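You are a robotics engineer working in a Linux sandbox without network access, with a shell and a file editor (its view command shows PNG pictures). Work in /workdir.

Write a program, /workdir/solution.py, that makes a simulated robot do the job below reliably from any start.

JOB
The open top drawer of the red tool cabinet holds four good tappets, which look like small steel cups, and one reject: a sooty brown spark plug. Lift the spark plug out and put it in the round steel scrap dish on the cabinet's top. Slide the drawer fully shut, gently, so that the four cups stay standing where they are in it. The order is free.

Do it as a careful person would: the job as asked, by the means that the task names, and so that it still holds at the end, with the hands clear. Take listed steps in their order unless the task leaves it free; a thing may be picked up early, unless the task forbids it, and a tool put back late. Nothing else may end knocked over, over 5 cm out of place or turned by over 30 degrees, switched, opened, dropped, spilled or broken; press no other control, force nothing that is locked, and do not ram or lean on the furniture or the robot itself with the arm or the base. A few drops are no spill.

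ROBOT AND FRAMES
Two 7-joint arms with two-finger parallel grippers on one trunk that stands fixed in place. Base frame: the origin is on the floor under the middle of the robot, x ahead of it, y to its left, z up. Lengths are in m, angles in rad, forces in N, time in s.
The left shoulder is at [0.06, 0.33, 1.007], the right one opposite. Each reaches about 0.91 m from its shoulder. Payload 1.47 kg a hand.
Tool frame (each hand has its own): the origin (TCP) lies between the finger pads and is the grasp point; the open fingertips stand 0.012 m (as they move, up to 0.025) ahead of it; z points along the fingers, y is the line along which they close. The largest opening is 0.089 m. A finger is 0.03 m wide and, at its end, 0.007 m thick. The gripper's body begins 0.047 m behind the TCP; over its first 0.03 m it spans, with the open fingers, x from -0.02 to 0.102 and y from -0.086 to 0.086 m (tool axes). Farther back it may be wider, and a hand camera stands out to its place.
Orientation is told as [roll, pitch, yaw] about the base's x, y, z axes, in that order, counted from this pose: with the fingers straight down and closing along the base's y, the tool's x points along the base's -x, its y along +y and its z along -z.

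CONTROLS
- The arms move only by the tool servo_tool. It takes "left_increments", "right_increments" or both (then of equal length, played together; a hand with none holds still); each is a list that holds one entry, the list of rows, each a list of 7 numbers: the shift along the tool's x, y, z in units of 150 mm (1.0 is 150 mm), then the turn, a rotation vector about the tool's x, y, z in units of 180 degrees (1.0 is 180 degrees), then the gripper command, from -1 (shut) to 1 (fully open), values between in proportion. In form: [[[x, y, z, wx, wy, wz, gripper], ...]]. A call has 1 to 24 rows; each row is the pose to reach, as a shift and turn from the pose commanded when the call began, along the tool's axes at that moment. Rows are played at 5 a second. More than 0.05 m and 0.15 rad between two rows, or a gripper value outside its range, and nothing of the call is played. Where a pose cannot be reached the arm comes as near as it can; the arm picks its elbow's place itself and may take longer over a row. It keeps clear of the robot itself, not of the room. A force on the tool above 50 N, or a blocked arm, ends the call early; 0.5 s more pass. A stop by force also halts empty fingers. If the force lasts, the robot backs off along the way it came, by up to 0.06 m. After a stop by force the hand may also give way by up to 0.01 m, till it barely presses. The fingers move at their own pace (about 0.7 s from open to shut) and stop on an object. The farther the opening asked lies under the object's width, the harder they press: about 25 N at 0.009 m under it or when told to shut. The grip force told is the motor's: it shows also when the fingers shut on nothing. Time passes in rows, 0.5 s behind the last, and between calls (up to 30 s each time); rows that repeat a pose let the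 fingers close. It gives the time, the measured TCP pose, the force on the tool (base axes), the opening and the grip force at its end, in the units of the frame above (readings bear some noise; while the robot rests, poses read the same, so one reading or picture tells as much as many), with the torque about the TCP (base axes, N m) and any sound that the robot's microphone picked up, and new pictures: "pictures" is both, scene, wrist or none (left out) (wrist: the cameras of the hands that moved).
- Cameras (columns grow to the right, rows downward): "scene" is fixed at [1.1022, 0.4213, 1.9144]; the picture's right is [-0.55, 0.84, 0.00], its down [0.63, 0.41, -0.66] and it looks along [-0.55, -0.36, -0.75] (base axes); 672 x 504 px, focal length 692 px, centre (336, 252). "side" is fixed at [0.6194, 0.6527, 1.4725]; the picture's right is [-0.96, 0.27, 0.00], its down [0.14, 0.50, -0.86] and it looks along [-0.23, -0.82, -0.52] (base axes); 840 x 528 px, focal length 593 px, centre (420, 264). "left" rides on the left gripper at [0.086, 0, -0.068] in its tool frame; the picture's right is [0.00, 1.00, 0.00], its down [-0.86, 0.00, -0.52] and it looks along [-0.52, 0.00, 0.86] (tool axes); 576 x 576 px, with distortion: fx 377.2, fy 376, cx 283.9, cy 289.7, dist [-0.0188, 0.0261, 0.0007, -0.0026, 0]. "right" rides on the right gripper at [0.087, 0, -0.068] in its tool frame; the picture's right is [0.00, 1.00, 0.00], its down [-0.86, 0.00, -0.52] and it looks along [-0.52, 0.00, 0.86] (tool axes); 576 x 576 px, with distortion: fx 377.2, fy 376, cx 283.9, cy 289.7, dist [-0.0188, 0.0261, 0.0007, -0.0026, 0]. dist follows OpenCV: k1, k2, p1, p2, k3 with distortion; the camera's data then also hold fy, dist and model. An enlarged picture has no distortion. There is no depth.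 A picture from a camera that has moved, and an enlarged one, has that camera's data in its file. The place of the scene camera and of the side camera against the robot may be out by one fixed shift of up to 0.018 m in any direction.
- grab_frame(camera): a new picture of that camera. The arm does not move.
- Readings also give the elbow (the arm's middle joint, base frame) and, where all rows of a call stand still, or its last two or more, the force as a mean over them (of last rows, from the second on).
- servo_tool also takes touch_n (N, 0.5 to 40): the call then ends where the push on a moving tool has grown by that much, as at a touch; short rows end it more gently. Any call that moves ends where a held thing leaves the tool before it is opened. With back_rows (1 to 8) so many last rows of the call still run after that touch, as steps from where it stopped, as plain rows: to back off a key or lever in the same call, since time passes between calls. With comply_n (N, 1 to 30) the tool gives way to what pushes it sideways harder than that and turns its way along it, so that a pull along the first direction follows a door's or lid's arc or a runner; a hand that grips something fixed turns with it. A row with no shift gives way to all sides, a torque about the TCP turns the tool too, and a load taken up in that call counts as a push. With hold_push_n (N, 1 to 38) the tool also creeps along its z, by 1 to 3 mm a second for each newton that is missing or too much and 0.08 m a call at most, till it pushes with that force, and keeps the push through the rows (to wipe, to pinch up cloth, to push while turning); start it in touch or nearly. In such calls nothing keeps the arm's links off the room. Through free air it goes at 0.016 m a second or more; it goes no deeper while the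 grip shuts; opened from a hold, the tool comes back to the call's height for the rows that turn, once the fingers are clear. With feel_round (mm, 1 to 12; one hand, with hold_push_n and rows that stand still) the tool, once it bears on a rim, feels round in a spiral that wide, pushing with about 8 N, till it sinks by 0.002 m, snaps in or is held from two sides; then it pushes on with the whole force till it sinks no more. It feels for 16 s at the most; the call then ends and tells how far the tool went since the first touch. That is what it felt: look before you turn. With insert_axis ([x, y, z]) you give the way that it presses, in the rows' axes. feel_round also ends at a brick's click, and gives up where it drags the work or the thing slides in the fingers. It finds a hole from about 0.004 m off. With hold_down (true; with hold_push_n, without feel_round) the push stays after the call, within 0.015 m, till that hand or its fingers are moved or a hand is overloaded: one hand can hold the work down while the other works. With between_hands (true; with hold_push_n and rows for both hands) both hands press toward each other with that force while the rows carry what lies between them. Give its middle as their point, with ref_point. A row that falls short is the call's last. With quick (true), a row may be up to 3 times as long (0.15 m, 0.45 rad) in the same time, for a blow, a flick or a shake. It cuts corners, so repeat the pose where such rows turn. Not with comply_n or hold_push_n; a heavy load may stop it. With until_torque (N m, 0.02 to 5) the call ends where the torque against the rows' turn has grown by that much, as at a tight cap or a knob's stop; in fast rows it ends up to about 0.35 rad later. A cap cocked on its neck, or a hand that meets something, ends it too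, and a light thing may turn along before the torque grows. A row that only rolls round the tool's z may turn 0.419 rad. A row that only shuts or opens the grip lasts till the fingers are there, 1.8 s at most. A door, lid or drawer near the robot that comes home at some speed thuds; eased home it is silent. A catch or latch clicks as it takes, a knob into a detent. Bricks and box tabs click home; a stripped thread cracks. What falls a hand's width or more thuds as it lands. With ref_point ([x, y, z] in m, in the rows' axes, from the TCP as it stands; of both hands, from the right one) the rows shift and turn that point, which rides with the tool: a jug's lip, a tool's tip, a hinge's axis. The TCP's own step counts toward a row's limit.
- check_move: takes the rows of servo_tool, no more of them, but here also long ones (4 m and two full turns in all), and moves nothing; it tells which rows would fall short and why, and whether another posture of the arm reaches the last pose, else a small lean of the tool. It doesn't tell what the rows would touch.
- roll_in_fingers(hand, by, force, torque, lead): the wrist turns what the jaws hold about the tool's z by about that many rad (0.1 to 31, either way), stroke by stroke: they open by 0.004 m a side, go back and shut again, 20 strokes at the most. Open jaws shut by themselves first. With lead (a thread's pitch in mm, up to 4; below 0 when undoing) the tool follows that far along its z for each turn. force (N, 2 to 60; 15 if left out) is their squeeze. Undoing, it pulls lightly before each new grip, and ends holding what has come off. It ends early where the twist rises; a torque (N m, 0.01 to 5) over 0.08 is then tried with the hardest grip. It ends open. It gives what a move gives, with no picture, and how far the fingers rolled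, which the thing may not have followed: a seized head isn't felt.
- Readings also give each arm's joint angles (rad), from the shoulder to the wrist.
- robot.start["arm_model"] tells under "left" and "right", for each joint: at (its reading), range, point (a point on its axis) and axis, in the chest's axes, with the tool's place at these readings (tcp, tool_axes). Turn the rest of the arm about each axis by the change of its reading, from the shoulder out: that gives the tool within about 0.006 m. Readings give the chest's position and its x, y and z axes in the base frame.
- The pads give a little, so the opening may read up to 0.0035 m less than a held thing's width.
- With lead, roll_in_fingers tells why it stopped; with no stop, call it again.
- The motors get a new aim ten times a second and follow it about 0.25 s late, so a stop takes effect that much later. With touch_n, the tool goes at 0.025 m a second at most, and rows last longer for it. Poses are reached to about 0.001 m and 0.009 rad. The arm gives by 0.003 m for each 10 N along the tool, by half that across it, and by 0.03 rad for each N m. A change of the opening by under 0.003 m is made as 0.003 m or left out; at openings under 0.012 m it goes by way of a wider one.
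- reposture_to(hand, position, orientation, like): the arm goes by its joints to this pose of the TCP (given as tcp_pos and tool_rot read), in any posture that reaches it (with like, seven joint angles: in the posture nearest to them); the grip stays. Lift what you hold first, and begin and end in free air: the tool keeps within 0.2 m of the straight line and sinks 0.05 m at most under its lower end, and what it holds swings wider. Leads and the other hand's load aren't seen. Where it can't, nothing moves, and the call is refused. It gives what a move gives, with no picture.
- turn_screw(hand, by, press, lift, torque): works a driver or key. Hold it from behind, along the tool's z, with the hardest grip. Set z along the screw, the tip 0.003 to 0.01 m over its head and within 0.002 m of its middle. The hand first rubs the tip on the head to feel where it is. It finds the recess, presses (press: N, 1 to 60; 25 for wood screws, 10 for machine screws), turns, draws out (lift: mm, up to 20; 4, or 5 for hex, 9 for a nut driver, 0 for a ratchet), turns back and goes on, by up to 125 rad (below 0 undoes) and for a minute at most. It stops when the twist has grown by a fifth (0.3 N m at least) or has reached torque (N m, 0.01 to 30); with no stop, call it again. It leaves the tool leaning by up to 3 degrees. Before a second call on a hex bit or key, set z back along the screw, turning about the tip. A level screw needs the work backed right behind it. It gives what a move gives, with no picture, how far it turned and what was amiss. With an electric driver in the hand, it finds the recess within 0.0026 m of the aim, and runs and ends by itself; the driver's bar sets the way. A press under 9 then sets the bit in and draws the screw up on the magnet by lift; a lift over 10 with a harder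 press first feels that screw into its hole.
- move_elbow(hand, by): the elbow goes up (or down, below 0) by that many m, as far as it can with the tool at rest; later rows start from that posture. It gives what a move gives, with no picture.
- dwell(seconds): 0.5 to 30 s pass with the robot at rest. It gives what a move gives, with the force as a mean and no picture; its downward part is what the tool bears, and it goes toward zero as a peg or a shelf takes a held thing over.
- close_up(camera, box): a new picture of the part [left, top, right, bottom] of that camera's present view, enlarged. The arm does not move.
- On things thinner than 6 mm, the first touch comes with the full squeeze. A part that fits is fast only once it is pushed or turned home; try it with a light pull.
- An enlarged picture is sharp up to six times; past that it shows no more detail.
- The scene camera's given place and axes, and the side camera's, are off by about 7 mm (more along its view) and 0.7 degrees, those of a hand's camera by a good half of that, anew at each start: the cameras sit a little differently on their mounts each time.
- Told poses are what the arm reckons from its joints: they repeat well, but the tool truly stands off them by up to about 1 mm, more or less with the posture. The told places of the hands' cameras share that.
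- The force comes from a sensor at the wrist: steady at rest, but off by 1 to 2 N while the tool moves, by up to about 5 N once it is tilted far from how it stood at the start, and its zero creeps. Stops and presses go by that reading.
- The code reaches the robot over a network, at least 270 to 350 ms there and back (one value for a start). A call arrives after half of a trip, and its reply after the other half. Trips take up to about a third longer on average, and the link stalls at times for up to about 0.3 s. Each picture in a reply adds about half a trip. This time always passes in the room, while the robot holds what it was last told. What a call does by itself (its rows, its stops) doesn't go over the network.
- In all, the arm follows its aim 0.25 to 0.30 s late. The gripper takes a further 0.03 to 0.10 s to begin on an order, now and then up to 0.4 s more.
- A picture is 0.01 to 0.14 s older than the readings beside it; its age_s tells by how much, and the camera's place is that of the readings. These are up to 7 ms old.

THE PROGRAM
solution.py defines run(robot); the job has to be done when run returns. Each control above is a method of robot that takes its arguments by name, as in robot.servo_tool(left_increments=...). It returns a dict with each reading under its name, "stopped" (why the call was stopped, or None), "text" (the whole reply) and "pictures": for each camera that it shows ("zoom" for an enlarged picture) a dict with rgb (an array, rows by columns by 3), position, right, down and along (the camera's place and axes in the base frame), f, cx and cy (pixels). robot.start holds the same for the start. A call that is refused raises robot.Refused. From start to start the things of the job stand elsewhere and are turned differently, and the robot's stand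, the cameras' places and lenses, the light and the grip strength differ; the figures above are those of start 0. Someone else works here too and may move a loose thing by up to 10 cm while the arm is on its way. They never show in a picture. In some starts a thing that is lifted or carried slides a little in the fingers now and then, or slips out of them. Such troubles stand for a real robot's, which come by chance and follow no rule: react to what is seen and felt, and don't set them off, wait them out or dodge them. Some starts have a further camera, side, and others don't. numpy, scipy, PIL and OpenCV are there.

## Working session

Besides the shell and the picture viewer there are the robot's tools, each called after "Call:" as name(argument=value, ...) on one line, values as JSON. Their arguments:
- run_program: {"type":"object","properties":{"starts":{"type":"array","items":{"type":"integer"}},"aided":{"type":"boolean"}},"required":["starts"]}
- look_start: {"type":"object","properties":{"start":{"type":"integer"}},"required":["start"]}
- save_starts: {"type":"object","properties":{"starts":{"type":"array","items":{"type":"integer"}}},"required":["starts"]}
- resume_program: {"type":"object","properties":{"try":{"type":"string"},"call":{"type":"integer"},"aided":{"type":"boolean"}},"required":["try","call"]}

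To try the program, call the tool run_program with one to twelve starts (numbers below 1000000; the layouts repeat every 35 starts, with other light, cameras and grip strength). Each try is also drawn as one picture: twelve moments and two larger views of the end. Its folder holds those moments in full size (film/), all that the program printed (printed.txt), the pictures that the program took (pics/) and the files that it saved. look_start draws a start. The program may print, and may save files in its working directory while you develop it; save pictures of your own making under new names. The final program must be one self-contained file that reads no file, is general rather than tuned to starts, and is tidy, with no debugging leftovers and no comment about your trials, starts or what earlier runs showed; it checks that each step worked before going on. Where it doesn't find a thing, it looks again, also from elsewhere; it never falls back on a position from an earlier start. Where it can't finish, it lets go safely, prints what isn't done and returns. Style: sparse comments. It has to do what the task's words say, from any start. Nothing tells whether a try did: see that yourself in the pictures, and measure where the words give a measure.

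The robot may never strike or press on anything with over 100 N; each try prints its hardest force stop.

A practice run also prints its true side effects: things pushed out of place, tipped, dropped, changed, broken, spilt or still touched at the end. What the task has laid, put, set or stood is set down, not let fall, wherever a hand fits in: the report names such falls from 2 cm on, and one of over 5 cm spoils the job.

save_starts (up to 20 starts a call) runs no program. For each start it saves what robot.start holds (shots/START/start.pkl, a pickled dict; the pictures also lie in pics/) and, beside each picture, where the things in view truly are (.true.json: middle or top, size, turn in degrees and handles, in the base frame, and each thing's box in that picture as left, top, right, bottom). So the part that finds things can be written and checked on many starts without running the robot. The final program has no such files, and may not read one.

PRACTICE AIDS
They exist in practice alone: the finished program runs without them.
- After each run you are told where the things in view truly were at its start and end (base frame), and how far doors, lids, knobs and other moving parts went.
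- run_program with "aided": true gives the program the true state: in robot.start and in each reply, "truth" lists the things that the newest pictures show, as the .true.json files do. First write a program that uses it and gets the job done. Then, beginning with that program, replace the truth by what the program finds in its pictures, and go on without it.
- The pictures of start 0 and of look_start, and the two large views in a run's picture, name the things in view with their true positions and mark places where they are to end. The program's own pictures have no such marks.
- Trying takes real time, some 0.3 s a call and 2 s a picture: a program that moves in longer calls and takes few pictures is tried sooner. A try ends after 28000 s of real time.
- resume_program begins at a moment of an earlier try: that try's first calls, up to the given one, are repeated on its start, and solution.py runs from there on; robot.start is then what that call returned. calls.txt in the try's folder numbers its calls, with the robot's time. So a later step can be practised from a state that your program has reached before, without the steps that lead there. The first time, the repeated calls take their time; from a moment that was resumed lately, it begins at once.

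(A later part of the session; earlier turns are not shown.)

```bash
cd /workdir && wc -l src/*.py solution.py && cat build.sh && cat src/a_head.py src/b_see.py
```

```text
   206 src/a_head.py
   343 src/b_see.py
   260 src/c_plan.py
   506 src/d_act.py
    83 src/dbg.py
     1 src/kinds.py
    55 src/stage.py
  1315 solution.py
  2769 total
#!/bin/bash
cd /workdir; cat src/a_head.py src/b_see.py src/c_plan.py src/d_act.py > solution.py
for f in "$@"; do cat src/$f.py >> solution.py; done
"""Put the spark plug from the tool cabinet's top drawer into the scrap dish and shut the drawer."""
import itertools
from collections import Counter
from contextlib import suppress
from dataclasses import dataclass, replace

import cv2
import numpy as np
from scipy import ndimage
from scipy.spatial.transform import Rotation

HANDS = ("left", "right")
UP = np.array([0.0, 0.0, 1.0])

# Cabinet frame: u points out of the front from the top's front edge, v along that edge, z is height.
DEPTH, HALF_WIDTH, RIM_WIDTH = 0.457, 0.338, 0.009
MAT_Z, RIM_Z = 0.960, 0.970
FLOOR_Z, SIDE_Z, SIDE_V, TRAVEL = 0.837, 0.912, 0.297, 0.375
PANEL_Z, PANEL_THICK, PANEL_V = 0.930, 0.016, 0.314
HANDLE_DEPTH, HANDLE_V = 0.034, 0.290
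DISH_R, DISH_Z, DISH_FLOOR_R, DISH_FLOOR_Z = 0.074, 1.002, 0.062, 0.974
NUT_R, NUT_HEIGHT, WASHER_HEIGHT, CLUTTER_HEIGHT = 0.010, 0.008, 0.002, 0.08
CUP_R, CUP_Z = 0.018, 0.863

# Plug sections as (from, to, radius) along its axis, from the middle of the steel body to the thread.
INSULATOR, BODY, THREAD = (-0.044, -0.009, 0.0058), (-0.009, 0.009, 0.0105), (0.009, 0.029, 0.007)
TERMINAL = (-0.053, -0.044, 0.003)
PLUG_R, PLUG_MIDDLE, HEXAGON, HEXAGON_WIDTH = 0.0105, -0.012, -0.005, 0.024

PAD_HALF, WIDE_OPEN = 0.0153, 0.089
DISH_SCORE, PLUG_SCORE = 0.56, 0.42


class Trouble(Exception):
    """A step could not be done or did not work."""


def unit(v):
    return v / np.linalg.norm(v, axis=-1, keepdims=True)


def apart(a, b):
    """The level distance between points."""
    return np.linalg.norm((a - b)[..., :2], axis=-1)


def level(angle):
    return np.stack([np.cos(angle), np.sin(angle), np.zeros_like(angle, float)], -1)


def wrap(angle):
    return (angle + np.pi) % (2 * np.pi) - np.pi


def turn(vector):
    return Rotation.from_rotvec(vector).as_matrix()


def upright(heading):
    """The tool pointing down with its x axis, the camera's side, at this heading."""
    return turn(np.multiply.outer(heading, UP)) @ np.diag([1.0, -1.0, -1.0])


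def angle_between(a, b):
    return Rotation.from_matrix(a.T @ b).magnitude()


def ramp(x, low, high):
    return np.clip((x - low) / (high - low), 0, 1)


def grid(*values):
    return np.array(list(itertools.product(*values)), float).T


def disc(radius):
    return cv2.getStructuringElement(cv2.MORPH_ELLIPSE, (2 * round(radius) + 1,) * 2)


@dataclass(frozen=True)
class Cabinet:
    x: float
    y: float
    yaw: float
    opening: float

    @property
    def out(self):
        return level(self.yaw)

    @property
    def across(self):
        return level(self.yaw + np.pi / 2)

    @property
    def front(self):
        return self.point(self.opening, 0, 0)

    def point(self, u, v, z):
        u, v, z = (np.asarray(c, float)[..., None] for c in (u, v, z))
        return [self.x, self.y, 0] + u * self.out + v * self.across + z * UP

    def local(self, points):
        d = points - np.array([self.x, self.y, 0])
        return d @ self.out, d @ self.across


@dataclass(frozen=True)
class Plug:
    body: np.ndarray
    axis: np.ndarray
    place: str
    score: float

    @property
    def middle(self):
        return self.body + PLUG_MIDDLE * self.axis

    def distance(self, point):
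        along = np.clip((point - self.body) @ self.axis, TERMINAL[0], THREAD[1])
        return apart(point, self.body + along * self.axis)


@dataclass(frozen=True)
class Pose:
    p: np.ndarray
    R: np.ndarray

    def shifted(self, by):
        return Pose(self.p + by, self.R)

    def at_height(self, z):
        return Pose(np.append(self.p[:2], z), self.R)

    def near(self, other, distance, angle):
        return np.linalg.norm(self.p - other.p) < distance and angle_between(self.R, other.R) < angle


@dataclass(frozen=True)
class Grasp:
    """A pose for the hand, its opening on the way in, and where the plug then lies in the tool frame."""
    pose: Pose
    width: float
    body: np.ndarray
    axis: np.ndarray
    cost: float


# ---------------------------------------------------------------- shapes

def box(xs, ys, zs, step=0.011):
    """Points on the faces of a box."""
    axes = [np.linspace(a, b, int(np.ceil(abs(b - a) / step)) + 1) for a, b in (xs, ys, zs)]
    points = np.stack(np.meshgrid(*axes), -1).reshape(-1, 3)
    return points[(np.isin(points[:, 0], xs) | np.isin(points[:, 1], ys) | np.isin(points[:, 2], zs))]


def fingertip(width):
    """How far the fingertips stand ahead of the TCP; they swing on an arc."""
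    return float(np.interp(width, [0, 0.023, 0.045, 0.067, 0.089], [0.0245, 0.0245, 0.0228, 0.019, 0.012]))


def finger_parts(width):
    half, tip = width / 2, fingertip(width)
    elbow_y = np.interp(width, [0, 0.045, 0.089], [0.054, 0.072, 0.086])
    elbow_z = np.interp(width, [0, 0.045, 0.089], [-0.036, -0.049, -0.067])
    link = np.linspace([0, half + 0.014, tip - 0.040], [0, elbow_y, elbow_z + 0.005], 6)
    link = np.vstack([link + [x, 0, z] for x in (-0.01, 0, 0.01) for z in (0, -0.02)])
    parts = [box((-PAD_HALF, PAD_HALF), (half, half + 0.007), (tip - 0.04, tip), 0.008),
             box((-0.014, 0.014), (half + 0.004, half + 0.014), (tip - 0.07, tip - 0.008)), link]
    return parts + [p * [1, -1, 1] for p in parts]


def shut_pads(rotations):
    return np.vstack(finger_parts(0)[::3]) @ np.swapaxes(rotations, 1, 2)


def finger_outline(width):
    """Points on the pads' outline as the hand camera sees it: (point, way along, way out) each."""
    half, tip, side = width / 2 + 0.0006, fingertip(width), PAD_HALF
    edges = [([side, half + 0.007, tip - 0.004], [side, half + 0.007, tip - 0.012], [0, 1, 0], 5),
             ([side - 0.0005, half + 0.0025, tip - 0.0005], [side - 0.0005, half + 0.005, tip - 0.0005], [1, 0, 1], 4),
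             ([0.011, half, tip], [-0.011, half, tip], [0, -1, 0], 8),
             ([-side, half, tip - 0.005], [-side, half, tip - 0.032], [0, -1, 0], 8)]
    rows = np.array([[point, unit(np.subtract(b, a)), out]
                     for a, b, out, count in edges for point in np.linspace(a, b, count)])
    return np.vstack([rows, rows * [1, -1, 1]])


def hand_points(width, camera):
    """The outline of a hand in its tool frame."""
    housing = box((-0.038, 0.038), (-0.052, 0.052), (-0.19, -0.047), 0.016)
    housing[:, 0] *= np.interp(housing[:, 2], [-0.152, -0.047], [1, 0.66])
    pack = box((-0.057, -0.032), (-0.02, 0.02), (-0.12, -0.081))
    lens = box((-0.014, 0.014), (-0.014, 0.014), (-0.028, 0.003)) @ turn([0, -0.55, 0]).T + camera
    strut = np.linspace([0.036, 0, -0.115], camera + [0, 0, -0.015], 7)
    return np.vstack(finger_parts(width) + [housing, pack, lens, strut])


def plug_points(body, axis):
    side = unit(np.cross(axis, [0.3, 0.9, 0.1]))
    ring = np.array([turn(axis * a) @ side for a in np.arange(8) * np.pi / 4])
    return np.vstack([body + s * axis + radius * ring for start, end, radius in (TERMINAL, INSULATOR, BODY, THREAD)
                      for s in np.linspace(start, end, 3)])


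# ---------------------------------------------------------------- seeing

class View:
    """A picture with its camera; hand tells whose camera it is, if it is not a fixed one."""

    def __init__(self, picture, hand=None):
        self.cam, self.hand = picture, hand
        self.position = np.asarray(picture["position"], float)
        self.axes = np.array([picture[k] for k in ("right", "down", "along")], float)
        self.log = np.log(cv2.GaussianBlur(np.float32(picture["rgb"]), (0, 0), 0.6) + 10)
        r, g, b = cv2.split(self.log)
        self.red = ramp(r - g - 0.8 * np.maximum(g - b, 0), 0.2, 0.65).astype(np.float32)
        self.grey = (r + g + b) / 3
        self.free = np.ones(r.shape, np.float32)

    def hide(self, parts):
        for part in parts:
            ahead = part[(part - self.position) @ self.axes[2] > 0.02]
            if len(ahead) > 2:
                cv2.fillConvexPoly(self.free, cv2.convexHull(np.int32(self.pixels(ahead, lens=False))), 0)
        self.free = cv2.erode(self.free, disc(6))

    def pixels(self, points, lens=True):
        d = (points - self.position) @ self.axes.T
        depth = np.maximum(d[..., 2], 1e-3)
        x, y = d[..., 0] / depth, d[..., 1] / depth
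        if lens and "dist" in self.cam:
            k1, k2, p1, p2, k3 = self.cam["dist"]
            x, y = np.clip(x, -1.2, 1.2), np.clip(y, -1.2, 1.2)
            r2 = x * x + y * y
            gain = 1 + np.clip(r2 * (k1 + r2 * (k2 + r2 * k3)), -0.15, 0.3)
            x, y = (x * gain + 2 * p1 * x * y + p2 * (r2 + 2 * x * x),
                    y * gain + 2 * p2 * x * y + p1 * (r2 + 2 * y * y))
        f = self.cam["f"]
        uv = np.stack([f * x + self.cam["cx"], self.cam.get("fy", f) * y + self.cam["cy"]], -1)
        return np.where(d[..., 2:] > 1e-3, np.clip(uv, -9999, 9999), -9999)

    def sample(self, image, points):
        """The image's values at a 2-D array of points, and which of them are in view."""
        uv = np.float32(self.pixels(points) - 0.5)
        seen = cv2.remap(self.free, uv, None, cv2.INTER_LINEAR) > 0.99
        return cv2.remap(image, uv, None, cv2.INTER_LINEAR, borderMode=cv2.BORDER_REPLICATE), seen


class Mount:
    """How far a hand camera sits from its told place, measured on the outline of the fingers."""
    SHIFTS = grid(*[np.arange(-0.011, 0.0111, 0.001)] * 2, np.arange(-0.022, 0.0221, 0.002)).T
    FINE = grid(*[np.arange(-0.0012, 0.00121, 0.0003)] * 2, np.arange(-0.003, 0.0031, 0.0005)).T

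    def __init__(self):
        self.shift, self.shots = np.zeros(3), []
        self.votes = -0.002 * np.sum((self.SHIFTS / [0.003, 0.003, 0.006]) ** 2, axis=1)

    def learn(self, view, pose, width):
        points, along, outward = np.moveaxis(finger_outline(width) @ pose.R.T, 1, 0)
        points = points + pose.p - view.position
        here = view.pixels(view.position + points)
        normal = unit(view.pixels(view.position + points + 0.001 * along) - here)[:, ::-1] * [1, -1]
        normal *= np.sign(np.sum(normal * (view.pixels(view.position + points + 0.001 * outward) - here), 1))[:, None]
        self.shots.append((view, points, normal))
        self.votes += self.contrast(*self.shots[-1], self.SHIFTS, 2.5)
        shifts = self.SHIFTS[np.argmax(self.votes)] + self.FINE
        self.shift = shifts[np.argmax(sum(self.contrast(*shot, shifts, 1.2) for shot in self.shots))]

    @staticmethod
    def contrast(view, points, normal, shifts, blur):
        uv = np.float32(view.pixels(view.position + points - (shifts @ view.axes)[:, None]) - 0.5)
        gy, gx = np.gradient(cv2.GaussianBlur(view.log, (0, 0), blur) * blur, axis=(0, 1))
        rise = sum(cv2.remap(g, uv, None, cv2.INTER_LINEAR) * n[:, None] for g, n in zip((gx, gy), normal.T))
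        rise = np.maximum(rise.max(-1), 0)
        return (rise / (rise + 0.08)).mean(1)


def plane(cabinet, us, vs, z, step):
    u, v = np.meshgrid(np.arange(*us, step), np.arange(*vs, step))
    return cabinet.point(u, v, z)


def patch(cabinet, centre, half, z, step):
    u, v = cabinet.local(centre)
    return plane(cabinet, (u - half, u + half), (v - half, v + half), z, step)


def correlate(image, kernel):
    return cv2.filter2D(np.float32(image), -1, np.float32(kernel), borderType=cv2.BORDER_CONSTANT)


def best_cell(score):
    return np.unravel_index(np.argmax(score), score.shape)


def drawer_evidence(views, cabinet):
    """The most likely opening, by the red panel with the bright handle ahead of it."""
    step = 0.002
    strip = plane(cabinet, (-0.04, TRAVEL + 0.08), (-0.27, 0.27), PANEL_Z, step)[::5]
    total = np.zeros(strip.shape[1])
    for view in views:
        red, seen = view.sample(view.red, strip)
        grey, _ = view.sample(view.grey, strip)
        bright = ramp(grey - np.median(view.grey), 0, 0.4) * (1 - red)
        panel = np.roll(ndimage.uniform_filter1d(red * seen, 5, axis=1), 4, axis=1)
        handle = np.roll(ndimage.uniform_filter1d(bright * seen, 11, axis=1), -7, axis=1)
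        line = (panel * handle).mean(0)
        total += ndimage.gaussian_filter1d(line, 2) if view.hand else 1.5 * ndimage.gaussian_filter1d(line, 7)
    k = np.argmax(total[10:-20]) + 10
    return total[k], -0.04 + k * step


def find_cabinet(views):
    """Search the room for the top: a red frame round a dark mat, with the drawer on the side toward the robot."""
    step = 0.008
    room = plane(Cabinet(0, 0, 0, 0), (-0.6, 1.6), (-1.5, 1.5), RIM_Z, step)
    rim, mat = np.zeros((2,) + room.shape[:2], np.float32)
    for view in views:
        red, seen = view.sample(cv2.dilate(view.red, disc(2)), room)
        colour, _ = view.sample(view.log, room)
        plain = (np.ptp(colour, axis=-1) < 0.3) & (colour.mean(-1) < np.log(115))
        rim += cv2.GaussianBlur(cv2.dilate(red * seen, disc(1 if view.hand else 2)), (0, 0), 1)
        mat += seen * (plain - 0.5 - 2 * red)
    k = np.arange(-54, 55) * step
    x, y = np.meshgrid(k, k)
    guesses = []
    for yaw in np.radians(np.arange(0, 180, 2.0)):
        u, v = x * np.cos(yaw) + y * np.sin(yaw), y * np.cos(yaw) - x * np.sin(yaw)
        inside = np.minimum(DEPTH / 2 - abs(u), HALF_WIDTH - abs(v))
        frame, middle = np.maximum(0, 1 - abs(inside - 0.004) / step), inside > 0.035
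        score = correlate(rim, frame / frame.sum()) + 0.7 * correlate(mat, middle / middle.sum())
        cell = best_cell(score)
        guesses.append((score[cell], yaw, room[cell]))
    score, yaw, centre = max(guesses, key=lambda g: g[0])
    front = yaw if centre @ level(yaw) < 0 else yaw + np.pi
    cabinet = Cabinet(*(centre + level(front) * DEPTH / 2)[:2], front, 0)
    evidence, opening = drawer_evidence(views, cabinet)
    if score < 0.5 or evidence < 0.08:
        return None
    return fit_cabinet(views, fit_cabinet(views, replace(cabinet, opening=opening)))


def red_edges(cabinet, eye):
    """Lines where the red paint ends as seen from the eye: (u, v, z, normal, belongs to the drawer)."""
    eye = np.array(cabinet.local(eye))
    long, short = np.arange(-0.31, 0.311, 0.01), np.arange(-DEPTH + 0.02, -0.019, 0.01)
    for normal, offset in (((1, 0), 0), ((-1, 0), DEPTH), ((0, 1), HALF_WIDTH), ((0, -1), HALF_WIDTH)):
        normal = np.array(normal)
        within = eye @ normal < offset - RIM_WIDTH
        lines = [(offset - RIM_WIDTH, MAT_Z if within else RIM_Z, -normal)]
        if within:
            lines.append((offset, RIM_Z, normal))
        for distance, z, facing in lines:
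            u, v = (distance * normal[0] + 0 * long, long) if normal[0] else (short, distance * normal[1] + 0 * short)
            yield u, v, z, facing, False
    along = long[abs(long) < HANDLE_V - 0.015]
    if cabinet.opening > 0.03 or eye[0] > 0:
        yield cabinet.opening + 0 * along, along, PANEL_Z - 0.002, np.array([1, 0]), True
    if cabinet.opening > 0.08 and eye[0] > cabinet.opening:
        yield cabinet.opening - PANEL_THICK + 0 * along, along, PANEL_Z, np.array([-1, 0]), True


def edge_offsets(views, cabinet, span):
    """How far off the red edges are seen: rows of (effects of u, v, yaw and opening, offset, doubt, share)."""
    offsets = np.arange(-span - 0.003, span + 0.003, 0.0005)
    found = []
    for view in views:
        for u, v, z, (nu, nv), drawer in red_edges(cabinet, view.position):
            red, seen = view.sample(view.red, cabinet.point(u[:, None] + nu * offsets, v[:, None] + nv * offsets, z))
            drop = -ndimage.gaussian_filter1d(red, 3, axis=1, order=1) * ndimage.minimum_filter1d(seen, 11, axis=1)
            offset = offsets[np.argmax(drop, axis=1)]
            good = (drop.max(1) > 0.03) & (abs(offset) < span)
            ray = view.position - cabinet.point(u, v, z)
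            slant = np.hypot(1, ray @ (nu * cabinet.out + nv * cabinet.across) / ray[:, 2])
            doubt = slant * np.hypot(0.002, 0.006 * slant * ray[:, 2]) * (1 if view.hand else 2.5)
            columns = np.broadcast_arrays(nu, nv, nv * u - nu * v, nu * drawer, offset, doubt, 1 / max(good.sum(), 8))
            found.append(np.stack(columns, 1)[good])
    return np.vstack(found)


def fit_cabinet(views, cabinet):
    """Refine the pose and the opening on the red edges, trusting far and slanting sights less."""
    prior = np.array([[1, 0, 0, 0], [0, 1, 0, 0], [0, 0, 0.5, 0], [1, 0, 0, 1]]) / 0.008
    for span in (0.028, 0.01):
        found = edge_offsets(views, cabinet, span)
        effects, (offsets, doubts, shares) = found[:, :4], found[:, 4:].T
        change = np.zeros(4)
        for _ in range(5):
            weights = shares / doubts ** 2 / (1 + ((offsets - effects @ change) / (0.3 * span + doubts)) ** 2)
            change = np.linalg.solve(effects.T * weights @ effects + prior.T @ prior, effects.T * weights @ offsets)
        x, y, _ = cabinet.point(change[0], change[1], 0)
        cabinet = Cabinet(x, y, cabinet.yaw + change[2], cabinet.opening + change[3])
    return cabinet


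def ring_score(view, points, radius, step, visible=True):
    """For each point, how much of a circle round it is an edge from bright to dark."""
    grey, seen = view.sample(view.grey, points)
    seen = cv2.erode(np.uint8(seen & visible), disc(2))
    grey = cv2.GaussianBlur(grey, (0, 0), 1.2)
    gy, gx = np.gradient(grey)
    size = np.hypot(gx, gy) + 0.03
    k = np.arange(-round(radius / step) - 3, round(radius / step) + 4)
    x, y = np.meshgrid(k, k)
    r = np.hypot(x, y) + 1e-6
    ring = np.exp(-0.5 * (r - radius / step) ** 2)
    ring /= ring.sum()
    edge = -correlate(gx / size * seen, ring * x / r) - correlate(gy / size * seen, ring * y / r)
    return edge / np.maximum(correlate(seen, ring), 0.55)


def find_dish(view, cabinet):
    """The best match of the dish's rim, helped by the edge of its floor: (middle, score)."""
    step = 0.002
    points = plane(cabinet, (-DEPTH - 0.06, 0.06), (-HALF_WIDTH - 0.06, HALF_WIDTH + 0.06), DISH_Z, step)
    rim = np.maximum(ring_score(view, points, DISH_R + 0.002, step), 0)
    floor = np.maximum(ring_score(view, points + (DISH_FLOOR_Z - DISH_Z) * UP, DISH_FLOOR_R, step), 0)
    score = np.maximum(rim, 1.25 * np.sqrt(rim * cv2.dilate(floor, disc(1))))
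    u, v = cabinet.local(points)
    score[(u > -0.02) | (u < 0.02 - DEPTH) | (abs(v) > HALF_WIDTH - 0.02)] = 0
    cell = best_cell(score)
    return points[cell], score[cell]


def find_clutter(views, cabinet, dish):
    """Points of the top that other things stand on."""
    points = plane(cabinet, (0.03 - DEPTH, -0.03), (0.03 - HALF_WIDTH, HALF_WIDTH - 0.03), MAT_Z + 0.035, 0.004)
    away = apart(points, dish) > DISH_R + 0.05
    covered, bare = np.zeros((2,) + away.shape)
    for view in views:
        colour, seen = view.sample(view.log, points)
        red, _ = view.sample(view.red, points)
        u, v = cabinet.local(points + (points - view.position) * 0.035 / (view.position[2] - points[..., 2:]))
        seen &= away & (abs(u + DEPTH / 2) < DEPTH / 2 - 0.03) & (abs(v) < HALF_WIDTH - 0.03)
        if seen.sum() > 300:
            odd = ((colour - np.percentile(colour[seen], 35, axis=0)).max(-1) > 0.5) & (red < 0.3) & seen
            odd = cv2.dilate(cv2.morphologyEx(np.uint8(odd), cv2.MORPH_OPEN, disc(1)), disc(5)) > 0
            covered += odd * (2 if view.hand else 1)
            bare += seen & ~odd
    return points[(covered >= 2) & (bare == 0)]


def open_to(view, cabinet, points):
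    """Which points of the drawer are not hidden from the view by the cabinet."""
    rise = (view.position - points) / (view.position[2] - points[..., 2:])
    u_rim, _ = cabinet.local(points + rise * (RIM_Z - points[..., 2:]))
    u_panel, _ = cabinet.local(points + rise * (PANEL_Z - points[..., 2:]))
    _, v_side = cabinet.local(points + rise * (SIDE_Z - points[..., 2:]))
    return (u_rim > 0) & (u_panel > 0) & (u_panel < cabinet.opening - PANEL_THICK) & (abs(v_side) < SIDE_V + 0.01)


def inside_dish(view, points, dish, radius):
    """Which points lie within this radius in the dish and are not hidden by its wall."""
    at_rim = points + (view.position - points) * (DISH_Z - points[..., 2:]) / (view.position[2] - points[..., 2:])
    return (apart(points, dish) < radius) & (apart(at_rim, dish) < DISH_R - 0.005)


def find_nuts(view, cabinet, dish):
    """Points of the dish's floor where a nut may lie: round a dark grey hole in rust, or out of sight."""
    step = 0.001
    points = patch(cabinet, dish, DISH_R, DISH_FLOOR_Z + NUT_HEIGHT / 2, step)
    colour, seen = view.sample(view.log, points)
    seen &= inside_dish(view, points, dish, DISH_R)
    darker, greyer = (cv2.morphologyEx(image, cv2.MORPH_BLACKHAT, disc(0.005 / step))
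                      for image in (colour.mean(-1), colour[..., 0] - colour[..., 2]))
    holes = seen & (apart(points, dish) < DISH_FLOOR_R - 0.008) & (darker * greyer > 0.05)
    return points[(cv2.dilate(np.uint8(holes), disc(NUT_R / step)) > 0) | ~seen]


def find_cups(view, cabinet):
    step = 0.001
    points = plane(cabinet, (-0.06, cabinet.opening + 0.01), (-PANEL_V, PANEL_V), CUP_Z, step)
    score = ring_score(view, points, CUP_R, step, open_to(view, cabinet, points))
    peaks = (score > 0.5) & (score == cv2.dilate(score, disc(1.9 * CUP_R / step)))
    return list(points[peaks])


def plug_kernels(angle, step):
    k = np.arange(-round(0.056 / step), round(0.056 / step) + 1) * step
    x, y = np.meshgrid(k, k)
    s, t = x * np.cos(angle) + y * np.sin(angle), abs(y * np.cos(angle) - x * np.sin(angle))

    def section(start, end, radius):
        return ramp(np.minimum(np.minimum(s - start, end - s), radius - t), -step / 2, step / 2)

    body, insulator, thread = section(*BODY), section(*INSULATOR), section(*THREAD)
    around = section(-0.05, 0.02, 0.018) - section(-0.046, -0.008, 0.008) - section(-0.011, 0.011, 0.013)
    return [m / m.sum() for m in (body, insulator, thread, np.maximum(around, 0))]


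def match_plug(view, cabinet, points, allowed, step, on_steel):
    """The best match of a rusty body between a cream insulator and a dark thread: (body, axis, score)."""
    colour, seen = view.sample(view.log, points)
    seen &= allowed
    if seen.sum() < 500:
        return None
    colour = colour - np.median(colour[seen], axis=0)
    r, g, b = cv2.split(colour)
    rust = ramp(r - g, 0.12, 0.35) * ramp(g - b - 0.25 * (r - g), 0, 0.1) * seen
    cream = ramp(np.minimum(r - b, 1.6 * (g - b)), 0.05, 0.2) * (1 - ramp(r - g, 0.3, 0.5)) * seen
    seeds = cv2.blur(np.float32(rust), (round(0.014 / step),) * 2)
    cells = np.argwhere((seeds > 0.2) & (seeds == cv2.dilate(seeds, disc(0.008 / step))))
    cells = sorted(cells, key=lambda c: -seeds[tuple(c)])[:8]
    pad, reach = round(0.056 / step), round(0.007 / step)
    warm = np.maximum(rust, cream)
    pale, soot = np.maximum(warm, ramp(g, 0.1, 0.6) * seen), ramp(-g, 0.45, 0.8) * (1 - warm) * seen
    layers = [np.pad(np.float32(m), pad + reach) for m in (rust, cream, warm, pale, soot)]

    def attempt(cell, angle):
        size = 2 * (pad + reach) + 1
        rust, cream, warm, pale, soot = (m[cell[0]:cell[0] + size, cell[1]:cell[1] + size] for m in layers)
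        body, insulator, thread, around = np.float32(plug_kernels(angle, step))

        def mean(image, kernel):
            return np.maximum(cv2.matchTemplate(image, kernel, cv2.TM_CCORR), 0)

        colours = np.sqrt(mean(rust, body) * mean(cream, insulator))
        if on_steel:
            score = np.sqrt(np.sqrt(colours) * np.maximum(mean(soot, thread) - mean(soot, around), 0))
        else:
            score = colours - mean(warm, around) - 0.3 * mean(pale, thread)
        shift = best_cell(score)
        return score[shift], angle, tuple(np.clip(cell + shift - reach, 0, np.array(seen.shape) - 1))

    tries = [attempt(cell, angle) for cell in cells for angle in np.radians(np.arange(0, 360, 12.0))]
    if not tries:
        return None
    _, angle, cell = max(tries)
    score, angle, cell = max(attempt(np.array(cell), angle + a) for a in np.radians(np.arange(-9, 10, 1.5)))
    return points[cell], level(cabinet.yaw + angle), score


def find_plug(view, cabinet, place, dish):
    step = 0.001
    if place == "drawer":
        points = plane(cabinet, (-0.15, cabinet.opening), (-PANEL_V, PANEL_V), FLOOR_Z + PLUG_R, step)
        allowed = open_to(view, cabinet, points)
    elif place == "dish":
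        points = patch(cabinet, dish, 0.09, DISH_FLOOR_Z + PLUG_R + 0.002, step)
        allowed = inside_dish(view, points, dish, DISH_R - 0.008)
    else:
        points = plane(cabinet, (-DEPTH, 0), (-HALF_WIDTH, HALF_WIDTH), MAT_Z + PLUG_R, step)
        allowed = apart(points, dish) > DISH_R
    match = match_plug(view, cabinet, points, allowed, step, place == "dish")
    return match and Plug(match[0], match[1], place, match[2])
```

```bash
cd /workdir && cat src/c_plan.py
```

```text
# ---------------------------------------------------------------- planning

SUPPORT = {"drawer": FLOOR_Z, "top": MAT_Z, "dish": DISH_FLOOR_Z}
TIGHT, FAIR, ROOMY = 0.004, 0.008, 0.014
PLAY, RUN_UP, NUDGE, HOVER_Z = 0.008, 0.028, 0.05, DISH_Z + 0.06


class Terrain:
    """The heights of all that a hand may meet, widened sideways by a margin."""
    STEP, CORNER = 0.002, np.array([-0.52, -0.46])

    def __init__(self, cabinet, dish, cups, clutter, nuts):
        self.cabinet = cabinet
        u, v = np.meshgrid(np.arange(self.CORNER[0], 0.5, self.STEP), np.arange(self.CORNER[1], 0.46, self.STEP))
        opening, side = cabinet.opening, abs(v)
        height = np.zeros(u.shape, np.float32)
        height[(u < HANDLE_DEPTH) & (side < HALF_WIDTH)] = FLOOR_Z
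        height[(u < opening) & (side < PANEL_V)] = SIDE_Z
        height[(u < opening) & (side < SIDE_V)] = FLOOR_Z
        height[(u > opening - PANEL_THICK - 0.005) & (u < opening + HANDLE_DEPTH) & (side < PANEL_V)] = PANEL_Z
        height[(u < 0) & (side < HALF_WIDTH)] = RIM_Z
        height[(u < -RIM_WIDTH) & (u > RIM_WIDTH - DEPTH) & (side < HALF_WIDTH - RIM_WIDTH)] = MAT_Z
        height[u < -DEPTH] = 3  # the wall behind

        def distance(point):
            pu, pv = cabinet.local(point)
            return np.hypot(u - pu, v - pv)

        for cup in cups:
            height = np.maximum(height, CUP_Z * (distance(cup) < CUP_R + 0.001))
        if len(clutter):
            height[self.cells(clutter)] = MAT_Z + CLUTTER_HEIGHT
        r = distance(dish)
        bowl = np.interp(r, [DISH_FLOOR_R, DISH_R - 0.003], [DISH_FLOOR_Z + WASHER_HEIGHT, DISH_Z])
        height = np.float32(np.where(r < DISH_R + 0.002, bowl, height))
        scrap = np.float32(r < DISH_R) * (DISH_FLOOR_Z + NUT_HEIGHT)
        if nuts is not None:
            taken = np.zeros_like(scrap)
            taken[self.cells(nuts)] = 1
            scrap *= taken
        self.maps = {margin: np.maximum(cv2.dilate(height, disc(margin / self.STEP)), scrap)
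                     for margin in (0, TIGHT, FAIR, ROOMY)}

    def cells(self, points):
        u, v = self.cabinet.local(points)
        return (np.clip(np.rint((v - self.CORNER[1]) / self.STEP).astype(int), 0, 459),
                np.clip(np.rint((u - self.CORNER[0]) / self.STEP).astype(int), 0, 509))

    def gap(self, positions, rotations, points, margin):
        """How far each pose of the tool could sink before one of its points touches."""
        gaps = []
        for k in range(0, len(positions), 200):
            placed = positions[k:k + 200, None] + points @ np.swapaxes(rotations[k:k + 200], 1, 2)
            gaps.append((placed[..., 2] - self.maps[margin][self.cells(placed)]).min(1))
        return np.concatenate(gaps) if gaps else np.zeros(0)

    def room(self, points, support):
        """How far the points lie from all that stands on this support; below 0 inside it."""
        bare = abs(self.maps[0] - support) < 0.004
        distance = ndimage.distance_transform_edt(bare) - ndimage.distance_transform_edt(~bare)
        return distance[self.cells(points)] * self.STEP

    def clear(self, path, points, margin, gap=0.0):
        return self.gap(np.array([q.p for q in path]), np.array([q.R for q in path]), points, margin).min() > gap


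class Reach:
    """What one arm can reach. Twist is the camera side's heading, counted from away from the shoulder."""
    SPARE, TWIST, NEAR = 0.008, 2.9, 0.26

    def __init__(self, model, chest):
        joints, tcp, tool = (np.array(model[k]) for k in ("point", "tcp", "tool_axes"))
        self.shoulder = chest + joints[1]
        self.length = np.linalg.norm(joints[3] - joints[1]) + np.linalg.norm(joints[5] - joints[3])
        self.back = (tcp - joints[5]) @ tool[:, 2]
        self.aside = np.linalg.norm(np.cross(tcp - joints[5], tool[:, 2]))
        self.twist_sign = -np.sign(model["axis"][6] @ tool[:, 2])
        self.failed = []

    def bearing(self, p):
        return np.arctan2(p[..., 1] - self.shoulder[1], p[..., 0] - self.shoulder[0])

    def radius(self, p):
        return apart(p, self.shoulder)

    def slack(self, p, R):
        d = p - self.back * R[..., 2] - self.shoulder
        axial, radial = np.sum(d * R[..., 2], -1), np.linalg.norm(np.cross(d, R[..., 2]), axis=-1)
        return self.length - np.hypot(axial, radial - self.aside)

    def split(self, p, R):
        """The tool's tilt from straight down, as a rotation vector, and its twist."""
        axis = np.cross(-UP, R[..., 2])
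        sine = np.linalg.norm(axis, axis=-1, keepdims=True)
        tilt = axis * np.arctan2(sine, -R[..., 2, 2:]) / np.maximum(sine, 1e-9)
        flat = turn(-tilt) @ R
        return tilt, wrap(np.arctan2(flat[..., 1, 0], flat[..., 0, 0]) - self.bearing(p))

    def cost(self, p, R):
        slack, twist = self.slack(p, R), abs(self.split(p, R)[1])
        possible = (slack > self.SPARE) & (twist < np.pi - 0.02) & (self.radius(p) > self.NEAR)
        cost = ramp(slack, 0.03, 0) + 2 * ramp(twist, self.TWIST - 0.2, np.pi)
        for pose in self.failed:
            cost += 3 * (apart(p, pose.p) < 0.04) * (np.sum(R * pose.R, axis=(-2, -1)) > 1 + 2 * np.cos(0.3))
        return np.where(possible, cost, np.inf)

    def stretched(self, pose):
        """The pose with the fingers leaning outward as far as it takes to reach it."""
        leans = np.radians(np.arange(0, 70, 0.5))
        R = turn(np.outer(leans, level(self.bearing(pose.p) - np.pi / 2))) @ pose.R
        reached = self.slack(pose.p, R) >= self.SPARE - 0.002
        if not reached.any():
            raise Trouble("a place is out of reach")
        return Pose(pose.p, R[np.argmax(reached)])

    def path(self, start, goal, twist=None, fine=0.004):
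        """Close poses along a straight line, turning the way round that the last joint allows."""
        (tilt0, twist0), (tilt1, twist1) = self.split(start.p, start.R), self.split(goal.p, goal.R)
        if twist is not None:
            twist0 = twist + wrap(twist0 - twist)
        if abs(wrap(twist1 - twist0)) < 0.4 and abs(twist0 + wrap(twist1 - twist0)) < np.pi + 0.2:
            twist1 = twist0 + wrap(twist1 - twist0)
        angle = abs(twist1 - twist0) + np.linalg.norm(tilt1 - tilt0)
        poses = []
        for k in np.linspace(0, 1, 2 + int(max(np.linalg.norm(goal.p - start.p), angle / 5) / fine)):
            p = start.p + k * (goal.p - start.p)
            least = min(self.NEAR, self.radius(start.p), self.radius(goal.p))
            p = p + level(self.bearing(p)) * max(0, least - self.radius(p))
            R = turn(tilt0 + k * (tilt1 - tilt0)) @ upright(self.bearing(p) + twist0 + k * (twist1 - twist0))
            poses.append(self.stretched(Pose(p, R)))
        return poses


def plan_grasps(arm, terrain, plug):
    """Ways to take the plug across its axis, the best first. Station is where along it the pads' middle comes."""
    sense, skew, lean, roll, station, width = grid(
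        (1, -1), np.radians([0, -12, 12, -24, 24]), np.radians(range(-24, 25, 4)), np.radians(range(-12, 13, 4)),
        HEXAGON + np.array([0, -0.005, 0.005, -0.009, 0.009, 0.022, -0.022, 0.032]), (0.044, 0.034, 0.026))
    heading = np.arctan2(sense * plug.axis[1], sense * plug.axis[0]) + skew
    R = upright(heading) @ Rotation.from_euler("YX", np.stack([lean, roll], 1)).as_matrix()
    offset, thin = sense * (HEXAGON - station), abs(station) > BODY[1] + PAD_HALF
    tip = fingertip(HEXAGON_WIDTH)
    corner = PAD_HALF * abs(R[:, 2, 0]) + (width / 2 + 0.007) * abs(R[:, 2, 1]) - tip * R[:, 2, 2]
    depth = (PLUG_R - 0.001 - corner - offset * R[:, 2, 0]) / R[:, 2, 2]
    held = np.stack([offset, 0 * offset, depth], 1)
    hexagon = plug.body + HEXAGON * plug.axis
    hexagon[2] = SUPPORT[plug.place] + PLUG_R
    p = hexagon - np.einsum("nij,nj->ni", R, held)
    bite = tip - depth + (abs(offset) > PAD_HALF) * offset * R[:, 2, 0]
    cost = ((0.0095 - np.minimum(bite, 0.0095)) / 0.002 + 0.8 * np.minimum((offset / 0.009) ** 2, 5) + 0.5 * thin
            + 8 * abs(skew) + 70 * (0.044 - width) + arm.reach.cost(p, R))
    cost[(bite < 0.0045) | (width < 0.03) & (~thin | (abs(skew) > 0.3))] = np.inf
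    for opening in np.unique(width):
        points = arm.points(opening)
        for margin, price in ((TIGHT, np.inf), (FAIR, 2.5), (ROOMY, 1)):
            chosen = np.flatnonzero((width == opening) & np.isfinite(cost))
            cost[chosen[terrain.gap(p[chosen], R[chosen], points, margin) < 0]] += price
    grasps, tried = {}, Counter()
    for k in np.argsort(cost)[:np.isfinite(cost).sum()]:
        kind = (sense[k], round(lean[k] / np.radians(8)), np.sign(roll[k]))
        tried[kind] += 1
        if kind not in grasps and tried[kind] <= 4 and len(grasps) < 8:
            axis = unit(plug.axis @ R[k] * [1, 0, 1])
            grasp = Grasp(Pose(p[k], R[k]), width[k], held[k] - HEXAGON * axis, axis, cost[k])
            if can_rise(arm, terrain, grasp.pose, grasp.width):
                grasps[kind] = grasp
    return list(grasps.values())


def can_rise(arm, terrain, pose, width):
    try:
        path = arm.reach.path(pose, pose.at_height(HOVER_Z), fine=0.012)
    except Trouble:
        return False
    return terrain.clear(path, arm.points(width), TIGHT, -0.001)


def plan_nudge(arm, terrain, plug):
    """A push with the shut fingers that brings the plug to a freer or nearer place: (cost, start, end), or None."""
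    floor, headings = SUPPORT[plug.place], np.radians(np.arange(0, 360, 15))
    outline, shifts = plug_points(plug.body, plug.axis), NUDGE * level(headings)
    room = terrain.room(outline + np.multiply.outer(np.linspace(0, 1, 9), shifts)[:, :, None], floor).min(2)
    gains = (np.minimum(room[-1], 0.04) - np.minimum(room[0], 0.04)
             - 4 * np.maximum(np.minimum(room[0], 0.01) - room.min(0), 0)
             + max(arm.reach.radius(plug.body), 0.68) - np.maximum(arm.reach.radius(plug.body + shifts), 0.68))
    side, lean, roll = grid(np.arange(4) * np.pi / 2, *[np.radians(np.arange(-45, 46, 15))] * 2)
    points, plans = arm.points(0), []
    for heading, gain in zip(headings[gains > 0.004], gains[gains > 0.004]):
        way, across = level(heading), level(heading + np.pi / 2)
        R = upright(heading + side) @ Rotation.from_euler("YX", np.stack([lean, roll], 1)).as_matrix()
        pads = shut_pads(R)
        bottom = pads[..., 2].min(1)
        low = pads[..., 2] < bottom[:, None] + PLUG_R
        tail = ((outline - plug.body) @ way)[abs((outline - plug.body) @ across) < 0.02].min()
        start = (plug.body + np.outer(tail - 0.008 - np.where(low, pads @ way, -1).max(1), way)
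                 - np.outer(np.average(pads @ across, 1, low), across))
        start[:, 2] = floor + 0.002 - bottom
        stroke = (NUDGE + 0.008) * way
        lift = np.max([0.002 - terrain.gap(start + k * stroke, R, points, TIGHT) for k in (0, 0.3, 0.6, 1)], axis=0)
        start[:, 2] += lift
        cost = (-200 * gain + 3 * np.hypot(lean, roll) + 300 * lift + abs(np.cos(side))
                + arm.reach.cost(start, R) + arm.reach.cost(start + stroke, R))
        cost[lift > 0.011] = np.inf
        for k in np.argsort(cost)[:min(3, np.isfinite(cost).sum())]:
            plans.append((cost[k], Pose(start[k], R[k]), Pose(start[k] + stroke, R[k])))
    plans.sort(key=lambda plan: plan[0])
    return next((plan for plan in plans if all(can_rise(arm, terrain, pose, 0) for pose in plan[1:])), None)


def plan_release(arm, terrain, grasp, spots, prices, support):
    """The pose that lays the plug lowest at one of the spots: (cost, pose), or None."""
    twist, outward, sideways = grid(np.radians(np.arange(-165, 166, 15)), np.radians(np.arange(-8, 57, 4)),
                                    np.radians(np.arange(-16, 17, 4)))
    swing = abs(twist - arm.reach.split(arm.pose.p, arm.pose.R)[1] if arm.holds()
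                else twist - arm.reach.split(grasp.pose.p, grasp.pose.R)[1])
    middle = grasp.body + PLUG_MIDDLE * grasp.axis
    options = []
    for spot, price in zip(spots, prices):
        bearing = arm.reach.bearing(spot)
        tilt = np.outer(outward, level(bearing - np.pi / 2)) + np.outer(sideways, level(bearing))
        R = turn(tilt) @ upright(bearing + twist)
        p = np.append(spot[:2], support + PLUG_R) - R @ middle
        slope, tilt = abs((R @ grasp.axis)[:, 2]), np.linalg.norm(tilt, axis=1)
        cost = price + 0.25 * swing + tilt + 2 * slope
        guess = cost + arm.reach.cost(p, R) + 8 * slope + 5 * tilt
        k = np.argsort(guess)[:min(100, np.isfinite(guess).sum())]
        options.append((p[k], R[k], cost[k]))
    p, R, cost = (np.concatenate(part) for part in zip(*options))
    if not len(cost):
        return None
    resting = -terrain.gap(p, R, plug_points(grasp.body, grasp.axis), FAIR)
    height = 0.001 + np.maximum(resting, -terrain.gap(p, R, arm.points(HEXAGON_WIDTH + PLAY), FAIR))
    p[:, 2] += height
    cost += (height + resting) / 0.004 + 2 * (height > 0.018) + arm.reach.cost(p, R)
    cost[(height > 0.035) | (terrain.gap(p + 0.1 * UP, R, arm.points(WIDE_OPEN), ROOMY) < 0)] = np.inf
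    k = np.argmin(cost)
    return (cost[k], Pose(p[k], R[k])) if np.isfinite(cost[k]) else None


def plan_stroke(arm, before, after, way):
    """Where the shut fingers meet the drawer to slide it from one terrain to the other: (cost, pose), or None."""
    cabinet = before.cabinet
    stroke = (after.cabinet.opening - cabinet.opening) * cabinet.out
    v, skew, lean, roll = grid(np.arange(-0.2, 0.21, 0.05), np.radians([0, -20, 20, -40, 40]),
                               np.radians([0, 10, 20, 30]) * (way < 0), np.radians([0, -15, 15, -30, 30]))
    R = turn(np.outer(lean, cabinet.across) + np.outer(roll, cabinet.out)) @ upright(cabinet.yaw + skew)
    pads = shut_pads(R)
    z = PANEL_Z - 0.021 - pads[..., 2].min(1)
    lead = np.where(pads[..., 2] + z[:, None] < PANEL_Z, way * pads @ cabinet.out, -1).max(1)
    face = cabinet.opening + (HANDLE_DEPTH if way < 0 else -PANEL_THICK - 0.005)
    p = cabinet.point(face - way * lead, v, z)
    off = -way * (FAIR + 0.006) * cabinet.out
    cost = (5 * abs(v) + 2 * abs(skew) + 3 * abs(roll) + 2 * abs(lean - np.radians(10))
            + arm.reach.cost(p + 2 * off, R) + arm.reach.cost(p + stroke - off, R))
    for terrain, at in ((before, p + off), (before, p + 2 * off), (after, p + stroke + off)):
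        cost[terrain.gap(at, R, arm.points(0), FAIR) < 0.004] = np.inf
    k = np.argmin(cost)
    return (cost[k], Pose(p[k], R[k])) if np.isfinite(cost[k]) else None
```

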